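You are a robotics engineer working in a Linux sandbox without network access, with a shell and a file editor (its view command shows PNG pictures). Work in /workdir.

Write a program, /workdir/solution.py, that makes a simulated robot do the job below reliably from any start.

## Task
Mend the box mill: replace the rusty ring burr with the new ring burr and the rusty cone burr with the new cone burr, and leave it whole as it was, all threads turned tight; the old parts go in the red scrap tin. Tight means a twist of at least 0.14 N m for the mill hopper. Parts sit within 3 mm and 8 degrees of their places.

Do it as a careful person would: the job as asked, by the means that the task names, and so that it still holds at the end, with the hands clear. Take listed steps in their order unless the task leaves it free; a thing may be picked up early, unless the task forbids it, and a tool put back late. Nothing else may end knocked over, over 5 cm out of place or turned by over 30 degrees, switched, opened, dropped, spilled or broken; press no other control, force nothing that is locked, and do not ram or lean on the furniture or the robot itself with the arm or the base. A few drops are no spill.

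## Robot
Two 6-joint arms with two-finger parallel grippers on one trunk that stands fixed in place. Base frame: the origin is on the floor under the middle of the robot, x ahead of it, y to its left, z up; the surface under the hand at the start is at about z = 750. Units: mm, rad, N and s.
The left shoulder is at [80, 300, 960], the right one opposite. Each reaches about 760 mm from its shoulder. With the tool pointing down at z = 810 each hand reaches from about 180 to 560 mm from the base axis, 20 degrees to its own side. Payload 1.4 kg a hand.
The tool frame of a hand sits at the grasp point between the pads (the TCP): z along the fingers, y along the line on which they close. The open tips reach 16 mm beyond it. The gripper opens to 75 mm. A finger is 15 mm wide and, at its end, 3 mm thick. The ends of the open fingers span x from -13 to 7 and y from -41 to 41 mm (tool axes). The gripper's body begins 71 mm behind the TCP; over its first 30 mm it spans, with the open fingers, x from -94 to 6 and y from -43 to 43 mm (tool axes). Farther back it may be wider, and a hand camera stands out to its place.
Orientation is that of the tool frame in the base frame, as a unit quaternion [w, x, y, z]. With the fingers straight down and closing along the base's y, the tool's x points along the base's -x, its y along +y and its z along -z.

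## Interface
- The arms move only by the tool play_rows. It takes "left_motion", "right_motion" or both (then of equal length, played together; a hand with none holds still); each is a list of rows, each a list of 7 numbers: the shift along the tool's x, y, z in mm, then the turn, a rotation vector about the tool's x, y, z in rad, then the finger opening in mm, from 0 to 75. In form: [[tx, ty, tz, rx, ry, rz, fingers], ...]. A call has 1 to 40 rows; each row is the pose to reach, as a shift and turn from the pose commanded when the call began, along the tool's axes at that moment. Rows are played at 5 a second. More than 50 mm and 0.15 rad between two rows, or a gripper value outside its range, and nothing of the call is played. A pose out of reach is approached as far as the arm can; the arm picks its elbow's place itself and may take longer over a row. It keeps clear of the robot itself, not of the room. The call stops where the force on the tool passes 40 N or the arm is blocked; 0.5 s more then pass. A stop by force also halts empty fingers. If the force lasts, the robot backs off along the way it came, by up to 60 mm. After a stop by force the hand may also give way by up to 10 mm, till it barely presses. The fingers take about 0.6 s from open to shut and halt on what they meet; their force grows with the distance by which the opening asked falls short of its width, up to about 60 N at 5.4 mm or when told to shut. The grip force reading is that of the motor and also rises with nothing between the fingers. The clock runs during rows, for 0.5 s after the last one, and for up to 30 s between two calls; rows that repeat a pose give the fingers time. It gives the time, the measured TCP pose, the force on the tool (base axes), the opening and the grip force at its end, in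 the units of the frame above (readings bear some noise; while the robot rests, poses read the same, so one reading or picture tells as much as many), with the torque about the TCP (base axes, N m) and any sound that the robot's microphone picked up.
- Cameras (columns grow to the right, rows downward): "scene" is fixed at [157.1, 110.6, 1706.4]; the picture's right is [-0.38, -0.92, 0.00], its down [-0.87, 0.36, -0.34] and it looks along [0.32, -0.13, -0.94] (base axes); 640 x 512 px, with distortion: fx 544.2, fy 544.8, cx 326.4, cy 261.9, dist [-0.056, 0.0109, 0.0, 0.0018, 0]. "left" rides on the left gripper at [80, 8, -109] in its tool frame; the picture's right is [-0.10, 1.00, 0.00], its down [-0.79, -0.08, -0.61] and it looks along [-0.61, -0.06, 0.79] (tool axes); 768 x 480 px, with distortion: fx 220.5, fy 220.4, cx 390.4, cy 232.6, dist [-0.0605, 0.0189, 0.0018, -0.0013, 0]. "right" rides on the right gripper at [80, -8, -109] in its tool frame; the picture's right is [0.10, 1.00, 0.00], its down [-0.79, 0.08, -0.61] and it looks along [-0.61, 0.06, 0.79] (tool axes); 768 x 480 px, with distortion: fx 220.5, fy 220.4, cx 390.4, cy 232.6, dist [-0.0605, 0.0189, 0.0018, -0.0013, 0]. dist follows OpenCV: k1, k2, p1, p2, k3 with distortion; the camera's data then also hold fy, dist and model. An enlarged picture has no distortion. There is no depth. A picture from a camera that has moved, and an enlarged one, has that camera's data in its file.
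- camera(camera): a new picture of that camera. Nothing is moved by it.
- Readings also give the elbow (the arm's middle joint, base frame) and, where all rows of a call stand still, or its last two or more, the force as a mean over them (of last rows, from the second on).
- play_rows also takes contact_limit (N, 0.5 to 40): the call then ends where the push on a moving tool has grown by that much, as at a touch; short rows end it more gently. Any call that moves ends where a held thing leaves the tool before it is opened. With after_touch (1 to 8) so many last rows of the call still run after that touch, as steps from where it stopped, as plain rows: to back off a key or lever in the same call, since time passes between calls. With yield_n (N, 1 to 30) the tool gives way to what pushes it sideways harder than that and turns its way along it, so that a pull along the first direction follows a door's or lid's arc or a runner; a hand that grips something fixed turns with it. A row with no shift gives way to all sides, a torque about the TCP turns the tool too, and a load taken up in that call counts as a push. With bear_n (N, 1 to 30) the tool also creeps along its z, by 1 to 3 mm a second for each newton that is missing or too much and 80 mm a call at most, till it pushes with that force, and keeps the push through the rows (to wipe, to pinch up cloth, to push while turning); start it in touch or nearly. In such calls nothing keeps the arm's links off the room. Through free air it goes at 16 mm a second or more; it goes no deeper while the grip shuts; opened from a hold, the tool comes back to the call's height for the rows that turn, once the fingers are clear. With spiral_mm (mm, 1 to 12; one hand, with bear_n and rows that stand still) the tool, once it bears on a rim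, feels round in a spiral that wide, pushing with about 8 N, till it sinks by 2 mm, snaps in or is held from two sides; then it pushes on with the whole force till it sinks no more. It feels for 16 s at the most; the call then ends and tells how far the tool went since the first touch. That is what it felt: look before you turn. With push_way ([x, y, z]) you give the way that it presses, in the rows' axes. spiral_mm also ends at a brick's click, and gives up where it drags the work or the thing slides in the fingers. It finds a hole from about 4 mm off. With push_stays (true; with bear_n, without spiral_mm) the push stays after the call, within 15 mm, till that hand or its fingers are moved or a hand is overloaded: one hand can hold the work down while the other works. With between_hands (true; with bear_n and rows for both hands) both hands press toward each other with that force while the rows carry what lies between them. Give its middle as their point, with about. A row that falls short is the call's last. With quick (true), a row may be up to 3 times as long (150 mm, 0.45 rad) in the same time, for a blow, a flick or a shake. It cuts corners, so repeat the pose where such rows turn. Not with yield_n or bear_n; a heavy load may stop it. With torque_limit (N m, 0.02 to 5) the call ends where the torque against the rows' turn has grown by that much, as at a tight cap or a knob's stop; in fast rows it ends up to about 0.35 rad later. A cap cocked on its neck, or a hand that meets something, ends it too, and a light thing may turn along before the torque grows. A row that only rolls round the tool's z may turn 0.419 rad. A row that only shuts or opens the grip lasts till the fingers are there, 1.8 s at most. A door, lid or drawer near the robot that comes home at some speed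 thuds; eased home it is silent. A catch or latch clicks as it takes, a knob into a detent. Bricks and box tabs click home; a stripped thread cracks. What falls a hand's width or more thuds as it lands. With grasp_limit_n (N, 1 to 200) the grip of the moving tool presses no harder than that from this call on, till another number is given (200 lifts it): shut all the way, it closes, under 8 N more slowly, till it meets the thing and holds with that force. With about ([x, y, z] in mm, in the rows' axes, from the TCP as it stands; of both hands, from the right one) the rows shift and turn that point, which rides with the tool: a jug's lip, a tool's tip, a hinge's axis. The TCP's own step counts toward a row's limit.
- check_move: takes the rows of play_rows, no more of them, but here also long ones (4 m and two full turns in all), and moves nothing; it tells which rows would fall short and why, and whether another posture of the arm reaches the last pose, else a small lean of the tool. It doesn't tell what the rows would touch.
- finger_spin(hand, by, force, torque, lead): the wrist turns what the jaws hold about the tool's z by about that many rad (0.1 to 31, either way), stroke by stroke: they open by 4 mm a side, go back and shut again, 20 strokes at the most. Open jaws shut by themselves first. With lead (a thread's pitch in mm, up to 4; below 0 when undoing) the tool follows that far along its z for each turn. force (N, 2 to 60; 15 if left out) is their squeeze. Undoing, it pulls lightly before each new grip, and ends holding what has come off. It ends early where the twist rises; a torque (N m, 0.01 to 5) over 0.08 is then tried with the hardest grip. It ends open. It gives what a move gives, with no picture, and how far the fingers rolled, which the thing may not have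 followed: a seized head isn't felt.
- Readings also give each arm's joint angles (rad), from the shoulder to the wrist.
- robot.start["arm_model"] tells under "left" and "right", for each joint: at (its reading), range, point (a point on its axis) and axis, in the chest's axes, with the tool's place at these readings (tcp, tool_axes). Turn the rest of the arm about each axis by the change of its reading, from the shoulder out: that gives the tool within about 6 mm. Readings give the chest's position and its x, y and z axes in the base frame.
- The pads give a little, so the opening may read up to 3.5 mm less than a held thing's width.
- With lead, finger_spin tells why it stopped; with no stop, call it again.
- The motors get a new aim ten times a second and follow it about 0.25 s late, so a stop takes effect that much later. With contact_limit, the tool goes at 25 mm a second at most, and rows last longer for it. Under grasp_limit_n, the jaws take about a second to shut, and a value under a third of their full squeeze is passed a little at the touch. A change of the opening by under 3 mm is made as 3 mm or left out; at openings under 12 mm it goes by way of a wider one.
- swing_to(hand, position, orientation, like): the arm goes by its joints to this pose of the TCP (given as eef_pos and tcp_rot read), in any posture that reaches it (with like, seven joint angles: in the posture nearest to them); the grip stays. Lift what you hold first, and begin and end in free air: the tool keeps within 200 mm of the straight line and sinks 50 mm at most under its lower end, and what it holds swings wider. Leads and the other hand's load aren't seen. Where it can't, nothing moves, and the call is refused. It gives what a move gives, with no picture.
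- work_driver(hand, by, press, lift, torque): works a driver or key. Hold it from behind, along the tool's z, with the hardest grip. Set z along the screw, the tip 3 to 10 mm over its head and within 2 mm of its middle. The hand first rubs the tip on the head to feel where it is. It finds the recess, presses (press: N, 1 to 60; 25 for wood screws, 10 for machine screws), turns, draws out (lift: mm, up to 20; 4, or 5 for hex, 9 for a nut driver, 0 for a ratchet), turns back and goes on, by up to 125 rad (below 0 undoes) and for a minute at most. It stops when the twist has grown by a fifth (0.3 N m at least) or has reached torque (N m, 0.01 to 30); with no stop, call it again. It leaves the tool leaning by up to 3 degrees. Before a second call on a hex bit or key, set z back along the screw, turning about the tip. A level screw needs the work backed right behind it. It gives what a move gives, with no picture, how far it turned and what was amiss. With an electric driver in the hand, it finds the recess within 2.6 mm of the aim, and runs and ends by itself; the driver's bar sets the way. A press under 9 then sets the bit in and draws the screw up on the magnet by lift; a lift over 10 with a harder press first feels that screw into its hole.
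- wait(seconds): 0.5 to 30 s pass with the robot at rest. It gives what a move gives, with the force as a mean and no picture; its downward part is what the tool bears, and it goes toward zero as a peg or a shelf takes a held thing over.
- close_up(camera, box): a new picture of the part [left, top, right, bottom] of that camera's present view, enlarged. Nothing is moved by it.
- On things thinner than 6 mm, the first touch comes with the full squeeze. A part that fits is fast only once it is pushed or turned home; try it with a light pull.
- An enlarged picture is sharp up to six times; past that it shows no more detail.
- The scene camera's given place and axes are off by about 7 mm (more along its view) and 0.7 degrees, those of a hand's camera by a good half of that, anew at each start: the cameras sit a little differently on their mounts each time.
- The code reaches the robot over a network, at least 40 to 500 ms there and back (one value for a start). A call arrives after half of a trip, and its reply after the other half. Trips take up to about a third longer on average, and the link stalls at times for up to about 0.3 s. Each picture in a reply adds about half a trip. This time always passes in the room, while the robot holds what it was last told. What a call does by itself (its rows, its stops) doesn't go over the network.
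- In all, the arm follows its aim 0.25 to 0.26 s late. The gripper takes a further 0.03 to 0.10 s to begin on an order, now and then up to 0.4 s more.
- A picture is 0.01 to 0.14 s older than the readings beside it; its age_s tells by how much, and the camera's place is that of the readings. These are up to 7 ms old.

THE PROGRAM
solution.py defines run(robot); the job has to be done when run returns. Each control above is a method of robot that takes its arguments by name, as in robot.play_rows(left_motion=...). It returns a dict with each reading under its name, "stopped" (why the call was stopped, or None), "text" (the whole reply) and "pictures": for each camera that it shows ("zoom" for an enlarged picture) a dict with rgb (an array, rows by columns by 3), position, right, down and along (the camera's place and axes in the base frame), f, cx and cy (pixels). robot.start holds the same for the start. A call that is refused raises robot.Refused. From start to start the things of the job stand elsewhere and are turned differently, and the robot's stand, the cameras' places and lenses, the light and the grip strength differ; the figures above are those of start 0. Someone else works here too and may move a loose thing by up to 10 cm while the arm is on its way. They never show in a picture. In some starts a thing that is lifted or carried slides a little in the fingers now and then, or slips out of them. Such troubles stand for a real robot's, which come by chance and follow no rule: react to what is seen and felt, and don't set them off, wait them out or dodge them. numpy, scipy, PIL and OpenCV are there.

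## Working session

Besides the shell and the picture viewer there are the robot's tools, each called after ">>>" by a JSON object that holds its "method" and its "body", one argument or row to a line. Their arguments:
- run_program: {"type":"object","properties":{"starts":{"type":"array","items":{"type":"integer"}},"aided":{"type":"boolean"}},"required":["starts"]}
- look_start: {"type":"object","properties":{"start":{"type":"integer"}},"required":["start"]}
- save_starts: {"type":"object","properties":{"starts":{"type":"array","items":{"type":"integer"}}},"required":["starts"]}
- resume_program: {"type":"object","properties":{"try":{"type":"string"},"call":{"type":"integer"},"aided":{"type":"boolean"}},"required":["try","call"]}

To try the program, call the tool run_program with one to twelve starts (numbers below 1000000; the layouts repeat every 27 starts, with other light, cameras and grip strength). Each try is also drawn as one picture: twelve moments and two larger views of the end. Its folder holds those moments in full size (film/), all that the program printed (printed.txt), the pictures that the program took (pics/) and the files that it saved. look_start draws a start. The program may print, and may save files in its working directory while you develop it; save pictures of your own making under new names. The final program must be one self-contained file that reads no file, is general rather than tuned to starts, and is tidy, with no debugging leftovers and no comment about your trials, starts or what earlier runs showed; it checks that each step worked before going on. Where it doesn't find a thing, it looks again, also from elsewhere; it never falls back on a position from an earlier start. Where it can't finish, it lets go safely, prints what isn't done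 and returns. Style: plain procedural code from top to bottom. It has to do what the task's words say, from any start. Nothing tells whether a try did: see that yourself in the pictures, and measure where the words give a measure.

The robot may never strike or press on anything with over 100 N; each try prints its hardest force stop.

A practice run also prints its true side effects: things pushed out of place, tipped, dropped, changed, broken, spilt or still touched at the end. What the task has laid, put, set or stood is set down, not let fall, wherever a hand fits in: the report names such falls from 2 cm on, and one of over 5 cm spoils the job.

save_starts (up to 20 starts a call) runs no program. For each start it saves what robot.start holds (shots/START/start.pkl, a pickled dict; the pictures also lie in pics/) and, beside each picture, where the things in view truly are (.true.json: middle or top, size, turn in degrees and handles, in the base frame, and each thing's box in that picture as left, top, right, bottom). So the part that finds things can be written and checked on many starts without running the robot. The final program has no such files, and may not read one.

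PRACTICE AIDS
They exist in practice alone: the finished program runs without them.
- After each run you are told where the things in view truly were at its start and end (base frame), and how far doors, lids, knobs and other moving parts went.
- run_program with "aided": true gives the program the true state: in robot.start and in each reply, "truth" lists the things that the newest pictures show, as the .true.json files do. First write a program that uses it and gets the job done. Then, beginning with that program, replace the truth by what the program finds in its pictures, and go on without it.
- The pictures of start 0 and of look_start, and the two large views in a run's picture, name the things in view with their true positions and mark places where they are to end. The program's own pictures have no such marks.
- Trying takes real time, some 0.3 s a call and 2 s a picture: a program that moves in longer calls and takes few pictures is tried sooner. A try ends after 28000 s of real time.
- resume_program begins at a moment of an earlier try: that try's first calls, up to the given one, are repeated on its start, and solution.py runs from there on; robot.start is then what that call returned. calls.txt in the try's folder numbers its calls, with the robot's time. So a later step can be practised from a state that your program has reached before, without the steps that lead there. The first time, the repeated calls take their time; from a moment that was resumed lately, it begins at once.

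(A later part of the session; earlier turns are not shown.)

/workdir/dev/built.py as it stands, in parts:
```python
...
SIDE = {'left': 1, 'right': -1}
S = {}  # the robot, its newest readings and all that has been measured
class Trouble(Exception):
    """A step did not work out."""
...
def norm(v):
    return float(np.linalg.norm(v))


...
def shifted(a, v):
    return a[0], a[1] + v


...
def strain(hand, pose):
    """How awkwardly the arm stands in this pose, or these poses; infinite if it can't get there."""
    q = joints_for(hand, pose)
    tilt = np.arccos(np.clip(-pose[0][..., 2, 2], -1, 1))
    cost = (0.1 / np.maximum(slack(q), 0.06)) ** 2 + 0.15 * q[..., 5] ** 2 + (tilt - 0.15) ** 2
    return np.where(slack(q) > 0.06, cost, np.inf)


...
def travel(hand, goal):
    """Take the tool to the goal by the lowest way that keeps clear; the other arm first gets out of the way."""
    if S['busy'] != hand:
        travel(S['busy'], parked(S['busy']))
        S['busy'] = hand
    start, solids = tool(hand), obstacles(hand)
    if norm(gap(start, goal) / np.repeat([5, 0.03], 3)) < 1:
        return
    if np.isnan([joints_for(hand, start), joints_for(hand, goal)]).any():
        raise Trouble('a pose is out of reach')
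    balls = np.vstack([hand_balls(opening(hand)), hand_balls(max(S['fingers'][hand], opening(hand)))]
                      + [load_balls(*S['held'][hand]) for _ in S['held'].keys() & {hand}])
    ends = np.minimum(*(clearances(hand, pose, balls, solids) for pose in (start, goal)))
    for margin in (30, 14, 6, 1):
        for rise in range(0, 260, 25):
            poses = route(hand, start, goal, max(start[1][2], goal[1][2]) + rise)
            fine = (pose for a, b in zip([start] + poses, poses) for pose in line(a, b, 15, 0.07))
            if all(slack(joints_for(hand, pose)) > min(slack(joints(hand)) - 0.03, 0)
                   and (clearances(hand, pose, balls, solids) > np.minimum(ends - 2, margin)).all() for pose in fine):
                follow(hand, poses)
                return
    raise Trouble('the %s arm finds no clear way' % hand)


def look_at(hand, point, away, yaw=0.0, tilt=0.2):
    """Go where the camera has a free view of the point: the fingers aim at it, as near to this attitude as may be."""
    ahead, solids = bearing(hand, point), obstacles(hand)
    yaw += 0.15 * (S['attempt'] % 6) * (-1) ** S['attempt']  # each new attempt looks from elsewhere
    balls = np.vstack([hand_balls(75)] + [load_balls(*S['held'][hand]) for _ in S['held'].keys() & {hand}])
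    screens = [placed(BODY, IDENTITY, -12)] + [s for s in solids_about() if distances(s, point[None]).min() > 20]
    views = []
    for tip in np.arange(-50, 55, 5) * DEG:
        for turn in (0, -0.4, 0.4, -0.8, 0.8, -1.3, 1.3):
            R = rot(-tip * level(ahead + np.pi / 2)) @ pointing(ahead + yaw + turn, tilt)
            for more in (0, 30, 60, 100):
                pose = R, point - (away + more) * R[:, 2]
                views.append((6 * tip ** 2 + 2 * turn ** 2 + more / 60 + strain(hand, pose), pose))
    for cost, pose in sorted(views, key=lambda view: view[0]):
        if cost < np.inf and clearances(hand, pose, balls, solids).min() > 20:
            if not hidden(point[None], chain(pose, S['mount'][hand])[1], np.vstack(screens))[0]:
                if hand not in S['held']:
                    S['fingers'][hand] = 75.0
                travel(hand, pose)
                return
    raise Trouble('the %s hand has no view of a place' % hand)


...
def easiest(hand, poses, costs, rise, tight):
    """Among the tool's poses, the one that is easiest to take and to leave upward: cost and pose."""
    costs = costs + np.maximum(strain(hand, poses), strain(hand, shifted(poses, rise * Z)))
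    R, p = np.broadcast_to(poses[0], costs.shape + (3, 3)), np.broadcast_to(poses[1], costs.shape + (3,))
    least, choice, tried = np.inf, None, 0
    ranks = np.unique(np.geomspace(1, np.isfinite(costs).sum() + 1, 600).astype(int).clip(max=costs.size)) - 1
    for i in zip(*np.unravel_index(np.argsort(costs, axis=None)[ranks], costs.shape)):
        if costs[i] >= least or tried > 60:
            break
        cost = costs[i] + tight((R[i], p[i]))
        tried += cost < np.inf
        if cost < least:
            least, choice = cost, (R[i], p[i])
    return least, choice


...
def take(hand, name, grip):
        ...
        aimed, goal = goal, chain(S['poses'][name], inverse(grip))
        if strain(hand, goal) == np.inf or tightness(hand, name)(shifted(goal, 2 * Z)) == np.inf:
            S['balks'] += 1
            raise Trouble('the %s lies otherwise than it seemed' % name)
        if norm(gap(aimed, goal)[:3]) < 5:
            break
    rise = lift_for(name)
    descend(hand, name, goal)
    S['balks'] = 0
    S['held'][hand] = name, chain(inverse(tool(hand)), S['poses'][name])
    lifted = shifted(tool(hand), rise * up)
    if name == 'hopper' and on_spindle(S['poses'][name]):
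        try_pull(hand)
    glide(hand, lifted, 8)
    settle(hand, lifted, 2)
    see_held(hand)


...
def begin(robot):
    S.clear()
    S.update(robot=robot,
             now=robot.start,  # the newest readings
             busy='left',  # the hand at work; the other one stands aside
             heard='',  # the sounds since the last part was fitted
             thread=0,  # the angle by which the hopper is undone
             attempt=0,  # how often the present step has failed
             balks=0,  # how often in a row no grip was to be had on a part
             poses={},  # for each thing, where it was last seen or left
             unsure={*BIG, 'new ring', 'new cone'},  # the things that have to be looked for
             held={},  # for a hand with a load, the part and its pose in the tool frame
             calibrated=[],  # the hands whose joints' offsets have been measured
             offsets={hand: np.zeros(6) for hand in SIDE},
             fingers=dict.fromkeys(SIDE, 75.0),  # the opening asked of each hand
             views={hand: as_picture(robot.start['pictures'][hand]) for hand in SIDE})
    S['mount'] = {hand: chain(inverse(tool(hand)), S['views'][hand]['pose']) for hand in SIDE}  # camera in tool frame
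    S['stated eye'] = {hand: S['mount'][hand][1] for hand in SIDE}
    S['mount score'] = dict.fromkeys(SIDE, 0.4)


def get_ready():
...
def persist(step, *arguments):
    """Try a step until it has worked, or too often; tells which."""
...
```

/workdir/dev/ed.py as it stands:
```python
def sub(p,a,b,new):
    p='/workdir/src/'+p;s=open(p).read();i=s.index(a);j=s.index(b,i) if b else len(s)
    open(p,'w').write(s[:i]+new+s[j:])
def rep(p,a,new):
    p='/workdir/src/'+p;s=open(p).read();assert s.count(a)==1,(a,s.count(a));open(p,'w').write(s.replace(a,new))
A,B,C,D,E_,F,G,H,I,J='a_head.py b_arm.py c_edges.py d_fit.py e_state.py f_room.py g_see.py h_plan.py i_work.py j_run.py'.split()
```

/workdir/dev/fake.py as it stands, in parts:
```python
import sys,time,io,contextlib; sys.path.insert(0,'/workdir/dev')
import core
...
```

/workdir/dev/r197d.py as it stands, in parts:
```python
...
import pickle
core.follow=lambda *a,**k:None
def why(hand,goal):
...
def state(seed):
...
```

View /workdir/v.png

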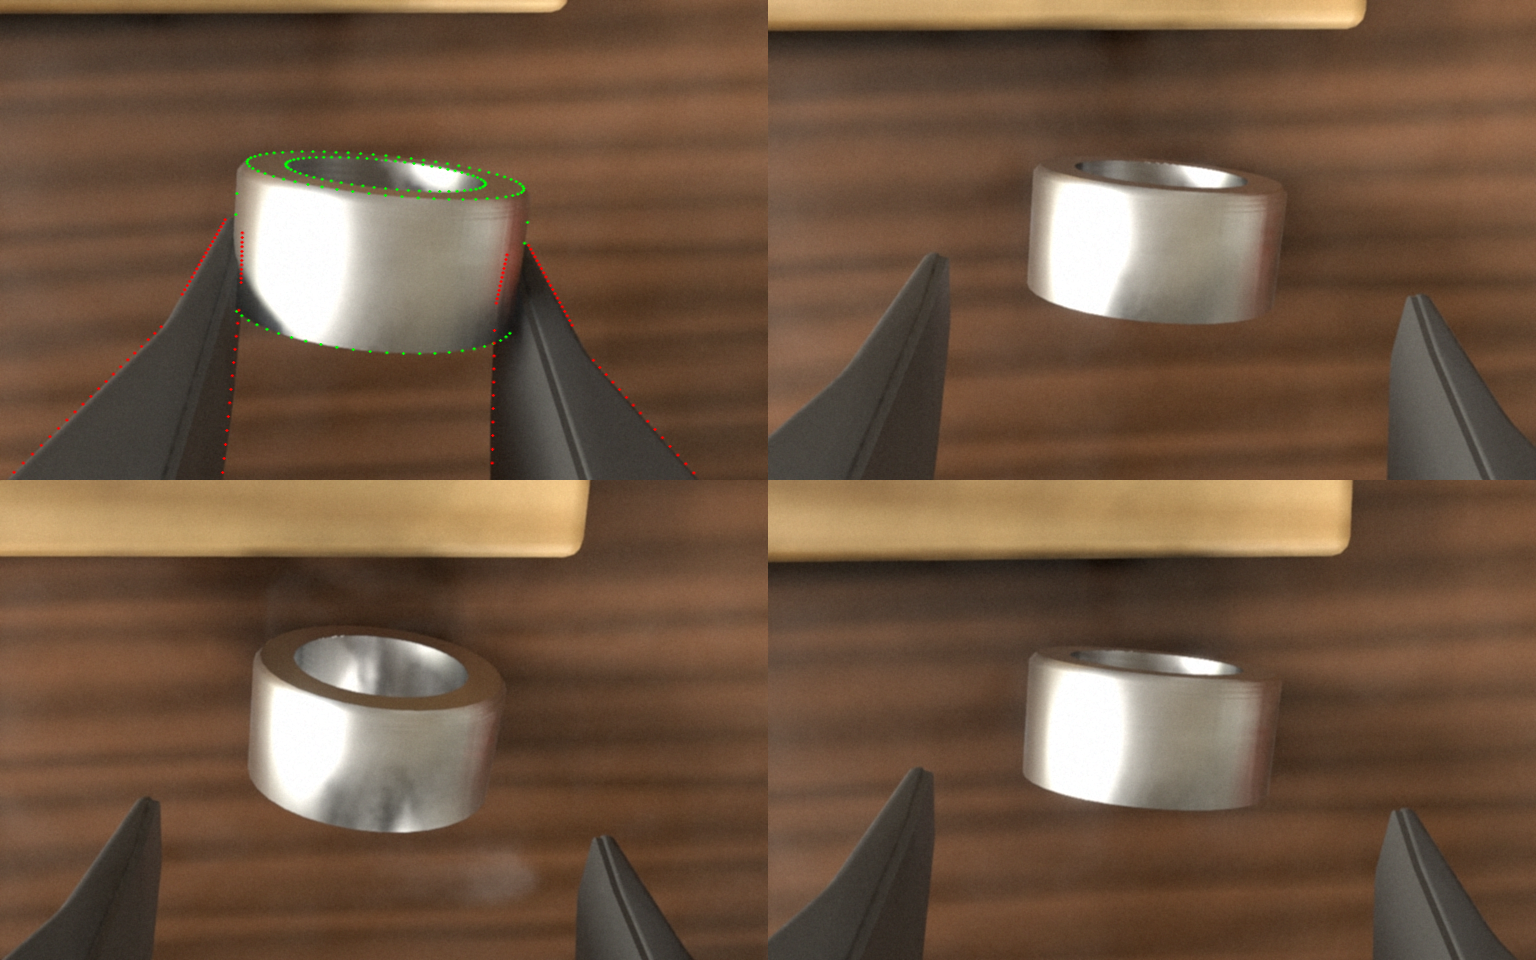

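```bash
cd /workdir; cp -r src src_047; cat > /tmp/e.py <<'EOF'
import sys;sys.path.insert(0,'/workdir/dev')
from ed import *
rep(F,"""    raise Trouble('the %s arm finds no clear way' % hand)
""","""    S['dead ends'].append(goal)
    raise Trouble('the %s arm finds no clear way' % hand)


def shunned(poses):
    \"\"\"A cost for those poses of the tool that are much like one to which there was no clear way.\"\"\"
    return sum(5 * ((np.linalg.norm(poses[1] - p, axis=-1) < 80) & ((poses[0] * R).sum((-2, -1)) > 2.6))
               for R, p in S['dead ends'])
""")
rep(F,"views.append((6 * tip ** 2 + 2 * turn ** 2 + more / 60 + strain(hand, pose), pose))","views.append((6 * tip ** 2 + 2 * turn ** 2 + more / 60 + strain(hand, pose) + shunned(pose), pose))")
rep(H,"""    costs = costs + np.maximum(strain(hand, poses), strain(hand, shifted(poses, rise * Z)))
""","""    above = shifted(poses, rise * Z)
    costs = costs + np.maximum(strain(hand, poses), strain(hand, above)) + shunned(above)
""")
rep(J,"""    S['balks'] = 0
    for attempt""","""    S['balks'], S['dead ends'] = 0, []
    for attempt""")
rep(J,"""    S['mount score'] = dict.fromkeys(SIDE, 0.4)
""","""    S['mount score'] = dict.fromkeys(SIDE, 0.4)
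    S['dead ends'] = []  # the poses to which no clear way was found in the present step
""")
EOF
python3 /tmp/e.py; python3 dev/build.py; awk 'length>120' dev/built.py; cd dev; cat > r197f.py <<'EOF'
from r197d import *
import fake
core.follow=FOLLOW
for seed in map(int,sys.argv[1:]):
    r=state(seed);S['robot']=r;S['attempt']=0;buf=io.StringIO()
    with contextlib.redirect_stdout(buf):
        ok=persist(bring,'new ring','table')
    L=buf.getvalue().split('\n')
    if not ok or any('Trouble' in l for l in L):
        print('####',seed,ok)
        for l in L:
            if 'PLAN' in l or 'Trouble' in l: print('   ',l[:200],flush=True)
    else: print('.',end='',flush=True)
EOF
sed -i 's/^core.follow=lambda \*a,\*\*k:None/FOLLOW=core.follow;core.follow=lambda *a,**k:None/' r197d.py
(timeout 130 python3 r197f.py $(seq 0 45) > /tmp/a.txt 2>&1 &) ; timeout 130 python3 r197f.py $(seq 100 145) > /tmp/b.txt 2>&1; sleep 2; cat /tmp/a.txt /tmp/b.txt
```

```text
unused local leaflet_edges eye
1933 lines; longest 120 ; >130: 0
#### 0 False
    [0] PLAN new ring right -> table 2.05 slant 66 | from [ 376. -420.  813.] tilt 21 q [1.37 1.16 1.43 0.39] | to [318. -24. 778.] tilt 48 q [ 2.55 -0.71  1.38 -0.19] lean 18
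    Trouble: something is in the way of the new ring
    [12] PLAN new ring right -> table 2.05 slant 66 | from [336.   2. 861.] tilt 60 q [ 2.53 -0.67  1.36 -0.16] | to [318. -24. 778.] tilt 48 q [ 2.55 -0.71  1.38 -0.19] lean 18
    Trouble: something is in the way of the new ring
    [23] PLAN new ring right -> table 2.05 slant 66 | from [336.   2. 861.] tilt 60 q [ 2.53 -0.67  1.36 -0.16] | to [318. -24. 778.] tilt 48 q [ 2.55 -0.71  1.38 -0.19] lean 18
    Trouble: something is in the way of the new ring
    [34] PLAN new ring right -> table 2.05 slant 66 | from [336.   2. 861.] tilt 60 q [ 2.53 -0.67  1.36 -0.16] | to [318. -24. 778.] tilt 48 q [ 2.55 -0.71  1.38 -0.19] lean 18
    Trouble: something is in the way of the new ring
    [45] PLAN new ring right -> table 2.05 slant 66 | from [336.   2. 861.] tilt 60 q [ 2.53 -0.67  1.36 -0.16] | to [318. -24. 778.] tilt 48 q [ 2.55 -0.71  1.38 -0.19] lean 18
    Trouble: something is in the way of the new ring
    [56] PLAN new ring right -> table 2.05 slant 66 | from [336.   2. 861.] tilt 60 q [ 2.53 -0.67  1.36 -0.16] | to [318. -24. 778.] tilt 48 q [ 2.55 -0.71  1.38 -0.19] lean 18
    Trouble: something is in the way of the new ring
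    [67] PLAN new ring right -> table 2.05 slant 66 | from [336.   2. 861.] tilt 60 q [ 2.53 -0.67  1.36 -0.16] | to [318. -24. 778.] tilt 48 q [ 2.55 -0.71  1.38 -0.19] lean 18
    Trouble: something is in the way of the new ring
    [78] PLAN new ring right -> table 2.05 slant 66 | from [336.   2. 861.] tilt 60 q [ 2.53 -0.67  1.36 -0.16] | to [318. -24. 778.] tilt 48 q [ 2.55 -0.71  1.38 -0.19] lean 18
    Trouble: something is in the way of the new ring
#### 1 False
    [0] PLAN new ring right -> table 2.19 slant 69 | from [ 376. -420.  813.] tilt 21 q [1.35 1.15 1.49 0.44] | to [ 357. -143.  778.] tilt 51 q [ 2.72 -0.9   1.4  -0.11] lean 18
    Trouble: the right arm finds no clear way
    [4] PLAN new ring right -> table 2.16 slant 69 | from [ 401. -442.  847.] tilt 12 q [1.26 1.16 1.56 0.52] | to [299. -44. 778.] tilt 51 q [ 2.62 -0.77  1.21 -0.29] lean 18
    Trouble: something is in the way of the new ring
    [16] PLAN new ring right -> table 2.16 slant 69 | from [351. -21. 861.] tilt 62 q [ 2.55 -0.75  1.33 -0.14] | to [299. -44. 778.] tilt 51 q [ 2.62 -0.77  1.21 -0.29] lean 18
    Trouble: something is in the way of the new ring
    [27] PLAN new ring right -> table 2.16 slant 69 | from [351. -21. 861.] tilt 62 q [ 2.55 -0.75  1.33 -0.14] | to [299. -44. 778.] tilt 51 q [ 2.62 -0.77  1.21 -0.29] lean 18
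    Trouble: something is in the way of the new ring
    [38] PLAN new ring right -> table 2.16 slant 69 | from [351. -21. 861.] tilt 62 q [ 2.55 -0.75  1.33 -0.14] | to [299. -44. 778.] tilt 51 q [ 2.62 -0.77  1.21 -0.29] lean 18
    Trouble: something is in the way of the new ring
    [49] PLAN new ring right -> table 2.16 slant 69 | from [351. -21. 861.] tilt 62 q [ 2.55 -0.75  1.33 -0.14] | to [299. -44. 778.] tilt 51 q [ 2.62 -0.77  1.21 -0.29] lean 18
    Trouble: something is in the way of the new ring
    [60] PLAN new ring right -> table 2.16 slant 69 | from [351. -21. 861.] tilt 62 q [ 2.55 -0.75  1.33 -0.14] | to [299. -44. 778.] tilt 51 q [ 2.62 -0.77  1.21 -0.29] lean 18
    Trouble: something is in the way of the new ring
    [71] PLAN new ring right -> table 2.16 slant 69 | from [351. -21. 861.] tilt 62 q [ 2.55 -0.75  1.33 -0.14] | to [299. -44. 778.] tilt 51 q [ 2.62 -0.77  1.21 -0.29] lean 18
    Trouble: something is in the way of the new ring
#### 2 False
    [0] PLAN new ring right -> side 2.27 slant 72 | from [ 376. -420.  813.] tilt 21 q [1.36 1.16 1.46 0.37] | to [ 359. -230.  779.] tilt 19 q [2.2  0.44 1.27 1.63] lean 90
    Trouble: something is in the way of the new ring
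    [11] PLAN new ring right -> side 2.27 slant 72 | from [ 405. -246.  825.] tilt 17 q [2.14 0.43 1.33 1.62] | to [ 359. -230.  779.] tilt 19 q [2.2  0.44 1.27 1.63] lean 90
    Trouble: something is in the way of the new ring
    [22] PLAN new ring right -> side 2.27 slant 72 | from [ 405. -246.  825.] tilt 17 q [2.14 0.43 1.33 1.62] | to [ 359. -230.  779.] tilt 19 q [2.2  0.44 1.27 1.63] lean 90
    Trouble: something is in the way of the new ring
    [33] PLAN new ring right -> side 2.27 slant 72 | from [ 405. -246.  825.] tilt 17 q [2.14 0.43 1.33 1.62] | to [ 359. -230.  779.] tilt 19 q [2.2  0.44 1.27 1.63] lean 90
    Trouble: something is in the way of the new ring
    [44] PLAN new ring right -> side 2.26 slant 72 | from [ 405. -246.  825.] tilt 17 q [2.14 0.43 1.33 1.62] | to [ 393. -466.  779.] tilt 19 q [1.9  0.56 1.27 1.69] lean 90
    Trouble: something is in the way of the new ring
    [55] PLAN new ring right -> side 2.16 slant 72 | from [ 419. -507.  829.] tilt 18 q [1.84 0.53 1.32 1.68] | to [ 333. -526.  779.] tilt 19 q [1.84 0.66 1.29 1.44] lean 90
    Trouble: something is in the way of the new ring
    [66] PLAN new ring right -> side 2.16 slant 72 | from [ 349. -572.  824.] tilt 15 q [1.79 0.63 1.35 1.43] | to [ 333. -526.  779.] tilt 19 q [1.84 0.66 1.29 1.44] lean 90
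    Trouble: something is in the way of the new ring
    [77] PLAN new ring right -> side 2.16 slant 72 | from [ 349. -572.  824.] tilt 15 q [1.79 0.63 1.35 1.43] | to [ 333. -526.  779.] tilt 19 q [1.84 0.66 1.29 1.44] lean 90
    Trouble: something is in the way of the new ring
#### 3 False
    [0] PLAN new ring right -> side 2.25 slant 74 | from [ 376. -420.  813.] tilt 21 q [1.35 1.19 1.45 0.38] | to [ 341. -189.  779.] tilt 16 q [2.24 0.41 1.3  1.55] lean 90
    Trouble: something is in the way of the new ring
    [11] PLAN new ring right -> side 2.25 slant 74 | from [ 384. -190.  841.] tilt 18 q [2.17 0.46 1.32 1.56] | to [ 341. -189.  779.] tilt 16 q [2.24 0.41 1.3  1.55] lean 90
    Trouble: something is in the way of the new ring
    [22] PLAN new ring right -> side 2.25 slant 74 | from [ 384. -190.  841.] tilt 18 q [2.17 0.46 1.32 1.56] | to [ 341. -189.  779.] tilt 16 q [2.24 0.41 1.3  1.55] lean 90
    Trouble: something is in the way of the new ring
    [33] PLAN new ring right -> side 2.22 slant 74 | from [ 384. -190.  841.] tilt 18 q [2.17 0.46 1.32 1.56] | to [ 324. -531.  779.] tilt 16 q [ 2.05  0.45  1.86 -1.61] lean 90
    Trouble: something is in the way of the new ring
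    [45] PLAN new ring right -> side 2.15 slant 74 | from [ 359. -553.  850.] tilt 21 q [ 1.99  0.49  1.89 -1.6 ] | to [ 312. -545.  779.] tilt 16 q [1.96 0.55 1.3  1.49] lean 90
    Trouble: something is in the way of the new ring
    [57] PLAN new ring right -> side 2.15 slant 74 | from [ 331. -584.  845.] tilt 17 q [1.9  0.57 1.32 1.5 ] | to [ 312. -545.  779.] tilt 16 q [1.96 0.55 1.3  1.49] lean 90
    Trouble: something is in the way of the new ring
    [68] PLAN new ring right -> side 2.15 slant 74 | from [ 331. -584.  845.] tilt 17 q [1.9  0.57 1.32 1.5 ] | to [ 312. -545.  779.] tilt 16 q [1.96 0.55 1.3  1.49] lean 90
    Trouble: something is in the way of the new ring
    [79] PLAN new ring right -> side 2.15 slant 74 | from [ 331. -584.  845.] tilt 17 q [1.9  0.57 1.32 1.5 ] | to [ 312. -545.  779.] tilt 16 q [1.96 0.55 1.3  1.49] lean 90
    Trouble: something is in the way of the new ring
#### 4 False
    [0] PLAN new ring right -> table 2.05 slant 68 | from [ 376. -420.  813.] tilt 21 q [1.36 1.18 1.42 0.44] | to [ 357. -143.  778.] tilt 50 q [ 2.68 -0.75  1.15 -0.25] lean 18
    Trouble: something is in the way of the new ring
    [12] PLAN new ring right -> table 2.05 slant 68 | from [ 377. -120.  842.] tilt 58 q [ 2.63 -0.65  1.1  -0.11] | to [ 357. -143.  778.] tilt 50 q [ 2.68 -0.75  1.15 -0.25] lean 18
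    Trouble: something is in the way of the new ring
    [23] PLAN new ring right -> table 2.05 slant 68 | from [ 377. -120.  842.] tilt 58 q [ 2.63 -0.65  1.1  -0.11] | to [ 357. -143.  778.] tilt 50 q [ 2.68 -0.75  1.15 -0.25] lean 18
    Trouble: something is in the way of the new ring
    [34] PLAN new ring right -> table 2.05 slant 68 | from [ 377. -120.  842.] tilt 58 q [ 2.63 -0.65  1.1  -0.11] | to [ 357. -143.  778.] tilt 50 q [ 2.68 -0.75  1.15 -0.25] lean 18
    Trouble: something is in the way of the new ring
    [45] PLAN new ring right -> table 2.05 slant 68 | from [ 377. -120.  842.] tilt 58 q [ 2.63 -0.65  1.1  -0.11] | to [ 357. -143.  778.] tilt 50 q [ 2.68 -0.75  1.15 -0.25] lean 18
    Trouble: something is in the way of the new ring
    [56] PLAN new ring right -> table 2.05 slant 68 | from [ 377. -120.  842.] tilt 58 q [ 2.63 -0.65  1.1  -0.11] | to [ 357. -143.  778.] tilt 50 q [ 2.68 -0.75  1.15 -0.25] lean 18
    Trouble: something is in the way of the new ring
    [67] PLAN new ring right -> table 2.05 slant 68 | from [ 377. -120.  842.] tilt 58 q [ 2.63 -0.65  1.1  -0.11] | to [ 357. -143.  778.] tilt 50 q [ 2.68 -0.75  1.15 -0.25] lean 18
    Trouble: something is in the way of the new ring
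    [78] PLAN new ring right -> table 2.05 slant 68 | from [ 377. -120.  842.] tilt 58 q [ 2.63 -0.65  1.1  -0.11] | to [ 357. -143.  778.] tilt 50 q [ 2.68 -0.75  1.15 -0.25] lean 18
    Trouble: something is in the way of the new ring
#### 5 False
    [0] PLAN new ring right -> table 1.99 slant 65 | from [ 376. -420.  813.] tilt 21 q [1.36 1.19 1.44 0.37] | to [ 357. -143.  778.] tilt 47 q [ 2.66 -0.65  1.2  -0.44] lean 18
    Trouble: something is in the way of the new ring
    [11] PLAN new ring right -> table 1.99 slant 65 | from [ 381. -130.  845.] tilt 55 q [ 2.62 -0.53  1.2  -0.45] | to [ 357. -143.  778.] tilt 47 q [ 2.66 -0.65  1.2  -0.44] lean 18
    Trouble: something is in the way of the new ring
    [22] PLAN new ring right -> table 1.99 slant 65 | from [ 381. -130.  845.] tilt 55 q [ 2.62 -0.53  1.2  -0.45] | to [ 357. -143.  778.] tilt 47 q [ 2.66 -0.65  1.2  -0.44] lean 18
    Trouble: something is in the way of the new ring
    [33] PLAN new ring right -> table 1.99 slant 65 | from [ 381. -130.  845.] tilt 55 q [ 2.62 -0.53  1.2  -0.45] | to [ 357. -143.  778.] tilt 47 q [ 2.66 -0.65  1.2  -0.44] lean 18
    Trouble: something is in the way of the new ring
    [44] PLAN new ring right -> table 1.99 slant 65 | from [ 381. -130.  845.] tilt 55 q [ 2.62 -0.53  1.2  -0.45] | to [ 357. -143.  778.] tilt 47 q [ 2.66 -0.65  1.2  -0.44] lean 18
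    Trouble: something is in the way of the new ring
    [55] PLAN new ring right -> table 1.99 slant 65 | from [ 381. -130.  845.] tilt 55 q [ 2.62 -0.53  1.2  -0.45] | to [ 357. -143.  778.] tilt 47 q [ 2.66 -0.65  1.2  -0.44] lean 18
    Trouble: something is in the way of the new ring
    [66] PLAN new ring right -> table 1.99 slant 65 | from [ 381. -130.  845.] tilt 55 q [ 2.62 -0.53  1.2  -0.45] | to [ 357. -143.  778.] tilt 47 q [ 2.66 -0.65  1.2  -0.44] lean 18
    Trouble: something is in the way of the new ring
    [77] PLAN new ring right -> table 1.99 slant 65 | from [ 381. -130.  845.] tilt 55 q [ 2.62 -0.53  1.2  -0.45] | to [ 357. -143.  778.] tilt 47 q [ 2.66 -0.65  1.2  -0.44] lean 18
    Trouble: something is in the way of the new ring
#### 6 False
    [0] PLAN new ring right -> table 2.2 slant 69 | from [ 376. -420.  813.] tilt 21 q [1.36 1.17 1.47 0.44] | to [ 357. -144.  778.] tilt 51 q [ 2.69 -0.79  1.18 -0.23] lean 18
    Trouble: something is in the way of the new ring
    [12] PLAN new ring right -> table 2.2 slant 69 | from [ 387. -136.  838.] tilt 58 q [ 2.65 -0.71  1.26 -0.1 ] | to [ 357. -144.  778.] tilt 51 q [ 2.69 -0.79  1.18 -0.23] lean 18
    Trouble: something is in the way of the new ring
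    [23] PLAN new ring right -> table 2.2 slant 69 | from [ 387. -136.  838.] tilt 58 q [ 2.65 -0.71  1.26 -0.1 ] | to [ 357. -144.  778.] tilt 51 q [ 2.69 -0.79  1.18 -0.23] lean 18
    Trouble: something is in the way of the new ring
    [34] PLAN new ring right -> table 2.2 slant 69 | from [ 387. -136.  838.] tilt 58 q [ 2.65 -0.71  1.26 -0.1 ] | to [ 357. -144.  778.] tilt 51 q [ 2.69 -0.79  1.18 -0.23] lean 18
    Trouble: something is in the way of the new ring
    [45] PLAN new ring right -> table 2.2 slant 69 | from [ 387. -136.  838.] tilt 58 q [ 2.65 -0.71  1.26 -0.1 ] | to [ 357. -144.  778.] tilt 51 q [ 2.69 -0.79  1.18 -0.23] lean 18
    Trouble: something is in the way of the new ring
    [56] PLAN new ring right -> table 2.2 slant 69 | from [ 387. -136.  838.] tilt 58 q [ 2.65 -0.71  1.26 -0.1 ] | to [ 357. -144.  778.] tilt 51 q [ 2.69 -0.79  1.18 -0.23] lean 18
    Trouble: something is in the way of the new ring
    [67] PLAN new ring right -> table 2.2 slant 69 | from [ 387. -136.  838.] tilt 58 q [ 2.65 -0.71  1.26 -0.1 ] | to [ 357. -144.  778.] tilt 51 q [ 2.69 -0.79  1.18 -0.23] lean 18
    Trouble: something is in the way of the new ring
    [78] PLAN new ring right -> table 2.2 slant 69 | from [ 387. -136.  838.] tilt 58 q [ 2.65 -0.71  1.26 -0.1 ] | to [ 357. -144.  778.] tilt 51 q [ 2.69 -0.79  1.18 -0.23] lean 18
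    Trouble: something is in the way of the new ring
..#### 9 False
    [0] PLAN new ring right -> table 2.62 slant 70 | from [ 376. -420.  813.] tilt 21 q [1.38 1.11 1.44 0.4 ] | to [318. -24. 778.] tilt 52 q [ 2.6  -0.89  1.37 -0.09] lean 18
    Trouble: something is in the way of the new ring
    [12] PLAN new ring right -> table 2.62 slant 70 | from [341.  -0. 863.] tilt 66 q [ 2.62 -0.96  1.38 -0.04] | to [318. -24. 778.] tilt 52 q [ 2.6  -0.89  1.37 -0.09] lean 18
    Trouble: something is in the way of the new ring
    [23] PLAN new ring right -> table 2.62 slant 70 | from [341.  -0. 863.] tilt 66 q [ 2.62 -0.96  1.38 -0.04] | to [318. -24. 778.] tilt 52 q [ 2.6  -0.89  1.37 -0.09] lean 18
    Trouble: something is in the way of the new ring
    [34] PLAN new ring right -> table 2.62 slant 70 | from [341.  -0. 863.] tilt 66 q [ 2.62 -0.96  1.38 -0.04] | to [318. -24. 778.] tilt 52 q [ 2.6  -0.89  1.37 -0.09] lean 18
    Trouble: something is in the way of the new ring
    [45] PLAN new ring right -> table 2.62 slant 70 | from [341.  -0. 863.] tilt 66 q [ 2.62 -0.96  1.38 -0.04] | to [318. -24. 778.] tilt 52 q [ 2.6  -0.89  1.37 -0.09] lean 18
    Trouble: something is in the way of the new ring
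    [56] PLAN new ring right -> table 2.62 slant 70 | from [341.  -0. 863.] tilt 66 q [ 2.62 -0.96  1.38 -0.04] | to [318. -24. 778.] tilt 52 q [ 2.6  -0.89  1.37 -0.09] lean 18
    Trouble: something is in the way of the new ring
    [67] PLAN new ring right -> table 2.62 slant 70 | from [341.  -0. 863.] tilt 66 q [ 2.62 -0.96  1.38 -0.04] | to [318. -24. 778.] tilt 52 q [ 2.6  -0.89  1.37 -0.09] lean 18
    Trouble: something is in the way of the new ring
    [78] PLAN new ring right -> table 2.62 slant 70 | from [341.  -0. 863.] tilt 66 q [ 2.62 -0.96  1.38 -0.04] | to [318. -24. 778.] tilt 52 q [ 2.6  -0.89  1.37 -0.09] lean 18
    Trouble: something is in the way of the new ring
< truncated lines 139-533 >
...2.25 slant 72 | from [ 376. -420.  813.] tilt 21 q [1.38 1.15 1.46 0.37] | to [ 363. -491.  779.] tilt 19 q [ 1.95  0.54  1.91 -1.57] lean 90
    Trouble: something is in the way of the new ring
    [11] PLAN new ring right -> side 2.13 slant 72 | from [ 397. -501.  826.] tilt 22 q [ 1.95  0.48  1.97 -1.59] | to [ 343. -511.  779.] tilt 19 q [ 2.02  0.49  1.92 -1.65] lean 90
    Trouble: something is in the way of the new ring
    [22] PLAN new ring right -> side 2.13 slant 72 | from [ 375. -523.  827.] tilt 23 q [ 2.02  0.43  1.97 -1.67] | to [ 343. -511.  779.] tilt 19 q [ 2.02  0.49  1.92 -1.65] lean 90
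    Trouble: something is in the way of the new ring
    [33] PLAN new ring right -> side 2.13 slant 72 | from [ 375. -523.  827.] tilt 23 q [ 2.02  0.43  1.97 -1.67] | to [ 343. -511.  779.] tilt 19 q [ 2.02  0.49  1.92 -1.65] lean 90
    Trouble: something is in the way of the new ring
    [44] PLAN new ring right -> side 2.13 slant 72 | from [ 375. -523.  827.] tilt 23 q [ 2.02  0.43  1.97 -1.67] | to [ 343. -511.  779.] tilt 19 q [ 2.02  0.49  1.92 -1.65] lean 90
    Trouble: something is in the way of the new ring
    [55] PLAN new ring right -> side 2.13 slant 72 | from [ 375. -523.  827.] tilt 23 q [ 2.02  0.43  1.97 -1.67] | to [ 343. -511.  779.] tilt 19 q [ 2.02  0.49  1.92 -1.65] lean 90
    Trouble: something is in the way of the new ring
    [66] PLAN new ring right -> side 2.13 slant 72 | from [ 375. -523.  827.] tilt 23 q [ 2.02  0.43  1.97 -1.67] | to [ 343. -511.  779.] tilt 19 q [ 2.02  0.49  1.92 -1.65] lean 90
    Trouble: something is in the way of the new ring
    [77] PLAN new ring right -> side 2.13 slant 72 | from [ 375. -523.  827.] tilt 23 q [ 2.02  0.43  1.97 -1.67] | to [ 343. -511.  779.] tilt 19 q [ 2.02  0.49  1.92 -1.65] lean 90
    Trouble: something is in the way of the new ring
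#### 112 False
    [0] PLAN new ring right -> table 2.36 slant 69 | from [ 376. -420.  813.] tilt 21 q [1.34 1.17 1.42 0.41] | to [ 357. -143.  778.] tilt 51 q [ 2.72 -0.9   1.3  -0.17] lean 18
    Trouble: the right arm finds no clear way
    [4] PLAN new ring right -> table 2.42 slant 69 | from [ 404. -433.  857.] tilt 14 q [1.24 1.21 1.41 0.45] | to [298. -24. 778.] tilt 51 q [ 2.61 -0.84  1.33 -0.14] lean 18
    Trouble: something is in the way of the new ring
    [16] PLAN new ring right -> table 2.42 slant 69 | from [334.  14. 874.] tilt 65 q [ 2.52 -0.79  1.3  -0.07] | to [298. -24. 778.] tilt 51 q [ 2.61 -0.84  1.33 -0.14] lean 18
    Trouble: something is in the way of the new ring
    [27] PLAN new ring right -> table 2.42 slant 69 | from [334.  14. 874.] tilt 65 q [ 2.52 -0.79  1.3  -0.07] | to [298. -24. 778.] tilt 51 q [ 2.61 -0.84  1.33 -0.14] lean 18
    Trouble: something is in the way of the new ring
    [38] PLAN new ring right -> table 2.42 slant 69 | from [334.  14. 874.] tilt 65 q [ 2.52 -0.79  1.3  -0.07] | to [298. -24. 778.] tilt 51 q [ 2.61 -0.84  1.33 -0.14] lean 18
    Trouble: something is in the way of the new ring
    [49] PLAN new ring right -> table 2.42 slant 69 | from [334.  14. 874.] tilt 65 q [ 2.52 -0.79  1.3  -0.07] | to [298. -24. 778.] tilt 51 q [ 2.61 -0.84  1.33 -0.14] lean 18
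    Trouble: something is in the way of the new ring
    [60] PLAN new ring right -> table 2.42 slant 69 | from [334.  14. 874.] tilt 65 q [ 2.52 -0.79  1.3  -0.07] | to [298. -24. 778.] tilt 51 q [ 2.61 -0.84  1.33 -0.14] lean 18
    Trouble: something is in the way of the new ring
    [71] PLAN new ring right -> table 2.42 slant 69 | from [334.  14. 874.] tilt 65 q [ 2.52 -0.79  1.3  -0.07] | to [298. -24. 778.] tilt 51 q [ 2.61 -0.84  1.33 -0.14] lean 18
    Trouble: something is in the way of the new ring
#### 113 False
    [0] PLAN new ring right -> side 2.2 slant 72 | from [ 376. -420.  813.] tilt 21 q [1.35 1.17 1.46 0.34] | to [ 339. -190.  779.] tilt 18 q [2.32 0.29 1.28 1.65] lean 90
    Trouble: something is in the way of the new ring
    [11] PLAN new ring right -> side 2.2 slant 72 | from [ 389. -188.  836.] tilt 21 q [2.23 0.32 1.33 1.57] | to [ 339. -190.  779.] tilt 18 q [2.32 0.29 1.28 1.65] lean 90
    Trouble: something is in the way of the new ring
    [22] PLAN new ring right -> side 2.2 slant 72 | from [ 389. -188.  836.] tilt 21 q [2.23 0.32 1.33 1.57] | to [ 339. -190.  779.] tilt 18 q [2.32 0.29 1.28 1.65] lean 90
    Trouble: something is in the way of the new ring
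    [33] PLAN new ring right -> side 2.18 slant 72 | from [ 389. -188.  836.] tilt 21 q [2.23 0.32 1.33 1.57] | to [ 344. -511.  779.] tilt 18 q [ 2.    0.48  1.91 -1.58] lean 90
    Trouble: something is in the way of the new ring
    [45] PLAN new ring right -> side 2.12 slant 72 | from [ 396. -531.  847.] tilt 24 q [ 1.91  0.47  1.97 -1.66] | to [ 332. -526.  779.] tilt 18 q [1.98 0.49 1.28 1.49] lean 90
    Trouble: something is in the way of the new ring
    [57] PLAN new ring right -> side 2.12 slant 72 | from [ 359. -566.  836.] tilt 19 q [1.9  0.49 1.33 1.41] | to [ 332. -526.  779.] tilt 18 q [1.98 0.49 1.28 1.49] lean 90
    Trouble: something is in the way of the new ring
    [68] PLAN new ring right -> side 2.12 slant 72 | from [ 359. -566.  836.] tilt 19 q [1.9  0.49 1.33 1.41] | to [ 332. -526.  779.] tilt 18 q [1.98 0.49 1.28 1.49] lean 90
    Trouble: something is in the way of the new ring
    [79] PLAN new ring right -> side 2.12 slant 72 | from [ 359. -566.  836.] tilt 19 q [1.9  0.49 1.33 1.41] | to [ 332. -526.  779.] tilt 18 q [1.98 0.49 1.28 1.49] lean 90
    Trouble: something is in the way of the new ring
#### 114 False
    [0] PLAN new ring right -> table 2.91 slant 71 | from [ 376. -420.  813.] tilt 21 q [1.35 1.17 1.47 0.4 ] | to [ 357. -143.  778.] tilt 53 q [ 2.72 -0.89  1.21 -0.35] lean 18
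    Trouble: the right arm finds no clear way
    [4] PLAN new ring right -> table 2.91 slant 71 | from [ 400. -432.  857.] tilt 13 q [1.27 1.21 1.5  0.44] | to [298. -44. 778.] tilt 53 q [ 2.66 -0.85  1.2  -0.35] lean 18
    Trouble: something is in the way of the new ring
    [16] PLAN new ring right -> table 2.91 slant 71 | from [334. -14. 868.] tilt 64 q [ 2.6  -0.77  1.27 -0.29] | to [298. -44. 778.] tilt 53 q [ 2.66 -0.85  1.2  -0.35] lean 18
    Trouble: something is in the way of the new ring
    [27] PLAN new ring right -> table 2.91 slant 71 | from [334. -14. 868.] tilt 64 q [ 2.6  -0.77  1.27 -0.29] | to [298. -44. 778.] tilt 53 q [ 2.66 -0.85  1.2  -0.35] lean 18
    Trouble: something is in the way of the new ring
    [38] PLAN new ring right -> table 2.91 slant 71 | from [334. -14. 868.] tilt 64 q [ 2.6  -0.77  1.27 -0.29] | to [298. -44. 778.] tilt 53 q [ 2.66 -0.85  1.2  -0.35] lean 18
    Trouble: something is in the way of the new ring
    [49] PLAN new ring right -> table 2.91 slant 71 | from [334. -14. 868.] tilt 64 q [ 2.6  -0.77  1.27 -0.29] | to [298. -44. 778.] tilt 53 q [ 2.66 -0.85  1.2  -0.35] lean 18
    Trouble: something is in the way of the new ring
    [60] PLAN new ring right -> table 2.91 slant 71 | from [334. -14. 868.] tilt 64 q [ 2.6  -0.77  1.27 -0.29] | to [298. -44. 778.] tilt 53 q [ 2.66 -0.85  1.2  -0.35] lean 18
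    Trouble: something is in the way of the new ring
    [71] PLAN new ring right -> table 2.91 slant 71 | from [334. -14. 868.] tilt 64 q [ 2.6  -0.77  1.27 -0.29] | to [298. -44. 778.] tilt 53 q [ 2.66 -0.85  1.2  -0.35] lean 18
    Trouble: something is in the way of the new ring
#### 115 False
    [0] PLAN new ring right -> table 2.07 slant 67 | from [ 376. -420.  813.] tilt 21 q [1.36 1.16 1.44 0.39] | to [ 357. -163.  778.] tilt 49 q [ 2.71 -0.75  1.16 -0.36] lean 18
    Trouble: something is in the way of the new ring
    [11] PLAN new ring right -> table 2.07 slant 67 | from [ 392. -150.  847.] tilt 58 q [ 2.66 -0.68  1.17 -0.33] | to [ 357. -163.  778.] tilt 49 q [ 2.71 -0.75  1.16 -0.36] lean 18
    Trouble: something is in the way of the new ring
    [22] PLAN new ring right -> table 2.07 slant 67 | from [ 392. -150.  847.] tilt 58 q [ 2.66 -0.68  1.17 -0.33] | to [ 357. -163.  778.] tilt 49 q [ 2.71 -0.75  1.16 -0.36] lean 18
    Trouble: something is in the way of the new ring
    [33] PLAN new ring right -> table 2.07 slant 67 | from [ 392. -150.  847.] tilt 58 q [ 2.66 -0.68  1.17 -0.33] | to [ 357. -163.  778.] tilt 49 q [ 2.71 -0.75  1.16 -0.36] lean 18
    Trouble: something is in the way of the new ring
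    [44] PLAN new ring right -> table 2.07 slant 67 | from [ 392. -150.  847.] tilt 58 q [ 2.66 -0.68  1.17 -0.33] | to [ 357. -163.  778.] tilt 49 q [ 2.71 -0.75  1.16 -0.36] lean 18
    Trouble: something is in the way of the new ring
    [55] PLAN new ring right -> table 2.07 slant 67 | from [ 392. -150.  847.] tilt 58 q [ 2.66 -0.68  1.17 -0.33] | to [ 357. -163.  778.] tilt 49 q [ 2.71 -0.75  1.16 -0.36] lean 18
    Trouble: something is in the way of the new ring
    [66] PLAN new ring right -> table 2.07 slant 67 | from [ 392. -150.  847.] tilt 58 q [ 2.66 -0.68  1.17 -0.33] | to [ 357. -163.  778.] tilt 49 q [ 2.71 -0.75  1.16 -0.36] lean 18
    Trouble: something is in the way of the new ring
    [77] PLAN new ring right -> table 2.07 slant 67 | from [ 392. -150.  847.] tilt 58 q [ 2.66 -0.68  1.17 -0.33] | to [ 357. -163.  778.] tilt 49 q [ 2.71 -0.75  1.16 -0.36] lean 18
    Trouble: something is in the way of the new ring
.#### 117 False
    [0] PLAN new ring right -> table 2.11 slant 68 | from [ 376. -420.  813.] tilt 21 q [1.37 1.17 1.47 0.41] | to [ 357. -143.  778.] tilt 50 q [ 2.7  -0.78  1.21 -0.24] lean 18
    Trouble: something is in the way of the new ring
    [11] PLAN new ring right -> table 2.11 slant 68 | from [ 385. -140.  840.] tilt 57 q [ 2.68 -0.69  1.28 -0.16] | to [ 357. -143.  778.] tilt 50 q [ 2.7  -0.78  1.21 -0.24] lean 18
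    Trouble: something is in the way of the new ring
    [22] PLAN new ring right -> table 2.11 slant 68 | from [ 385. -140.  840.] tilt 57 q [ 2.68 -0.69  1.28 -0.16] | to [ 357. -143.  778.] tilt 50 q [ 2.7  -0.78  1.21 -0.24] lean 18
    Trouble: something is in the way of the new ring
    [33] PLAN new ring right -> table 2.11 slant 68 | from [ 385. -140.  840.] tilt 57 q [ 2.68 -0.69  1.28 -0.16] | to [ 357. -143.  778.] tilt 50 q [ 2.7  -0.78  1.21 -0.24] lean 18
    Trouble: something is in the way of the new ring
    [44] PLAN new ring right -> table 2.11 slant 68 | from [ 385. -140.  840.] tilt 57 q [ 2.68 -0.69  1.28 -0.16] | to [ 357. -143.  778.] tilt 50 q [ 2.7  -0.78  1.21 -0.24] lean 18
    Trouble: something is in the way of the new ring
    [55] PLAN new ring right -> table 2.11 slant 68 | from [ 385. -140.  840.] tilt 57 q [ 2.68 -0.69  1.28 -0.16] | to [ 357. -143.  778.] tilt 50 q [ 2.7  -0.78  1.21 -0.24] lean 18
    Trouble: something is in the way of the new ring
    [66] PLAN new ring right -> table 2.11 slant 68 | from [ 385. -140.  840.] tilt 57 q [ 2.68 -0.69  1.28 -0.16] | to [ 357. -143.  778.] tilt 50 q [ 2.7  -0.78  1.21 -0.24] lean 18
    Trouble: something is in the way of the new ring
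    [77] PLAN new ring right -> table 2.11 slant 68 | from [ 385. -140.  840.] tilt 57 q [ 2.68 -0.69  1.28 -0.16] | to [ 357. -143.  778.] tilt 50 q [ 2.7  -0.78  1.21 -0.24] lean 18
    Trouble: something is in the way of the new ring
#### 118 False
    [0] PLAN new ring right -> side 2.15 slant 74 | from [ 376. -420.  813.] tilt 21 q [1.35 1.17 1.46 0.39] | to [ 360. -209.  779.] tilt 16 q [2.22 0.37 1.32 1.6 ] lean 90
    Trouble: something is in the way of the new ring
    [11] PLAN new ring right -> side 2.15 slant 74 | from [ 414. -208.  844.] tilt 19 q [2.14 0.39 1.37 1.63] | to [ 360. -209.  779.] tilt 16 q [2.22 0.37 1.32 1.6 ] lean 90
    Trouble: something is in the way of the new ring
    [22] PLAN new ring right -> side 2.15 slant 74 | from [ 414. -208.  844.] tilt 19 q [2.14 0.39 1.37 1.63] | to [ 360. -209.  779.] tilt 16 q [2.22 0.37 1.32 1.6 ] lean 90
    Trouble: something is in the way of the new ring
    [33] PLAN new ring right -> side 2.15 slant 74 | from [ 414. -208.  844.] tilt 19 q [2.14 0.39 1.37 1.63] | to [ 360. -209.  779.] tilt 16 q [2.22 0.37 1.32 1.6 ] lean 90
    Trouble: something is in the way of the new ring
    [44] PLAN new ring right -> side 2.15 slant 74 | from [ 414. -208.  844.] tilt 19 q [2.14 0.39 1.37 1.63] | to [ 360. -209.  779.] tilt 16 q [2.22 0.37 1.32 1.6 ] lean 90
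    Trouble: something is in the way of the new ring
    [55] PLAN new ring right -> side 2.15 slant 74 | from [ 414. -208.  844.] tilt 19 q [2.14 0.39 1.37 1.63] | to [ 360. -209.  779.] tilt 16 q [2.22 0.37 1.32 1.6 ] lean 90
    Trouble: something is in the way of the new ring
    [66] PLAN new ring right -> side 2.15 slant 74 | from [ 414. -208.  844.] tilt 19 q [2.14 0.39 1.37 1.63] | to [ 360. -209.  779.] tilt 16 q [2.22 0.37 1.32 1.6 ] lean 90
    Trouble: something is in the way of the new ring
    [77] PLAN new ring right -> side 2.15 slant 74 | from [ 414. -208.  844.] tilt 19 q [2.14 0.39 1.37 1.63] | to [ 360. -209.  779.] tilt 16 q [2.22 0.37 1.32 1.6 ] lean 90
    Trouble: something is in the way of the new ring
#### 119 False
    [0] PLAN new ring right -> side 2.17 slant 73 | from [ 376. -420.  813.] tilt 21 q [1.36 1.18 1.48 0.37] | to [ 334. -153.  779.] tilt 17 q [ 2.14  0.5   1.91 -1.47] lean 90
    Trouble: something is in the way of the new ring
    [12] PLAN new ring right -> side 2.17 slant 73 | from [ 372. -141.  842.] tilt 23 q [ 2.09  0.51  2.01 -1.48] | to [ 334. -153.  779.] tilt 17 q [ 2.14  0.5   1.91 -1.47] lean 90
    Trouble: something is in the way of the new ring
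    [23] PLAN new ring right -> side 2.17 slant 73 | from [ 372. -141.  842.] tilt 23 q [ 2.09  0.51  2.01 -1.48] | to [ 334. -153.  779.] tilt 17 q [ 2.14  0.5   1.91 -1.47] lean 90
    Trouble: something is in the way of the new ring
    [34] PLAN new ring right -> side 2.12 slant 73 | from [ 372. -141.  842.] tilt 23 q [ 2.09  0.51  2.01 -1.48] | to [ 343. -511.  779.] tilt 17 q [ 1.99  0.53  1.91 -1.6 ] lean 90
    Trouble: something is in the way of the new ring
    [45] PLAN new ring right -> side 2.12 slant 73 | from [ 368. -542.  845.] tilt 24 q [ 1.94  0.53  2.02 -1.61] | to [ 343. -511.  779.] tilt 17 q [ 1.99  0.53  1.91 -1.6 ] lean 90
    Trouble: something is in the way of the new ring
    [56] PLAN new ring right -> side 2.12 slant 73 | from [ 368. -542.  845.] tilt 24 q [ 1.94  0.53  2.02 -1.61] | to [ 343. -511.  779.] tilt 17 q [ 1.99  0.53  1.91 -1.6 ] lean 90
    Trouble: something is in the way of the new ring
    [67] PLAN new ring right -> side 2.12 slant 73 | from [ 368. -542.  845.] tilt 24 q [ 1.94  0.53  2.02 -1.61] | to [ 343. -511.  779.] tilt 17 q [ 1.99  0.53  1.91 -1.6 ] lean 90
    Trouble: something is in the way of the new ring
    [78] PLAN new ring right -> side 2.12 slant 73 | from [ 368. -542.  845.] tilt 24 q [ 1.94  0.53  2.02 -1.61] | to [ 343. -511.  779.] tilt 17 q [ 1.99  0.53  1.91 -1.6 ] lean 90
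    Trouble: something is in the way of the new ring
```

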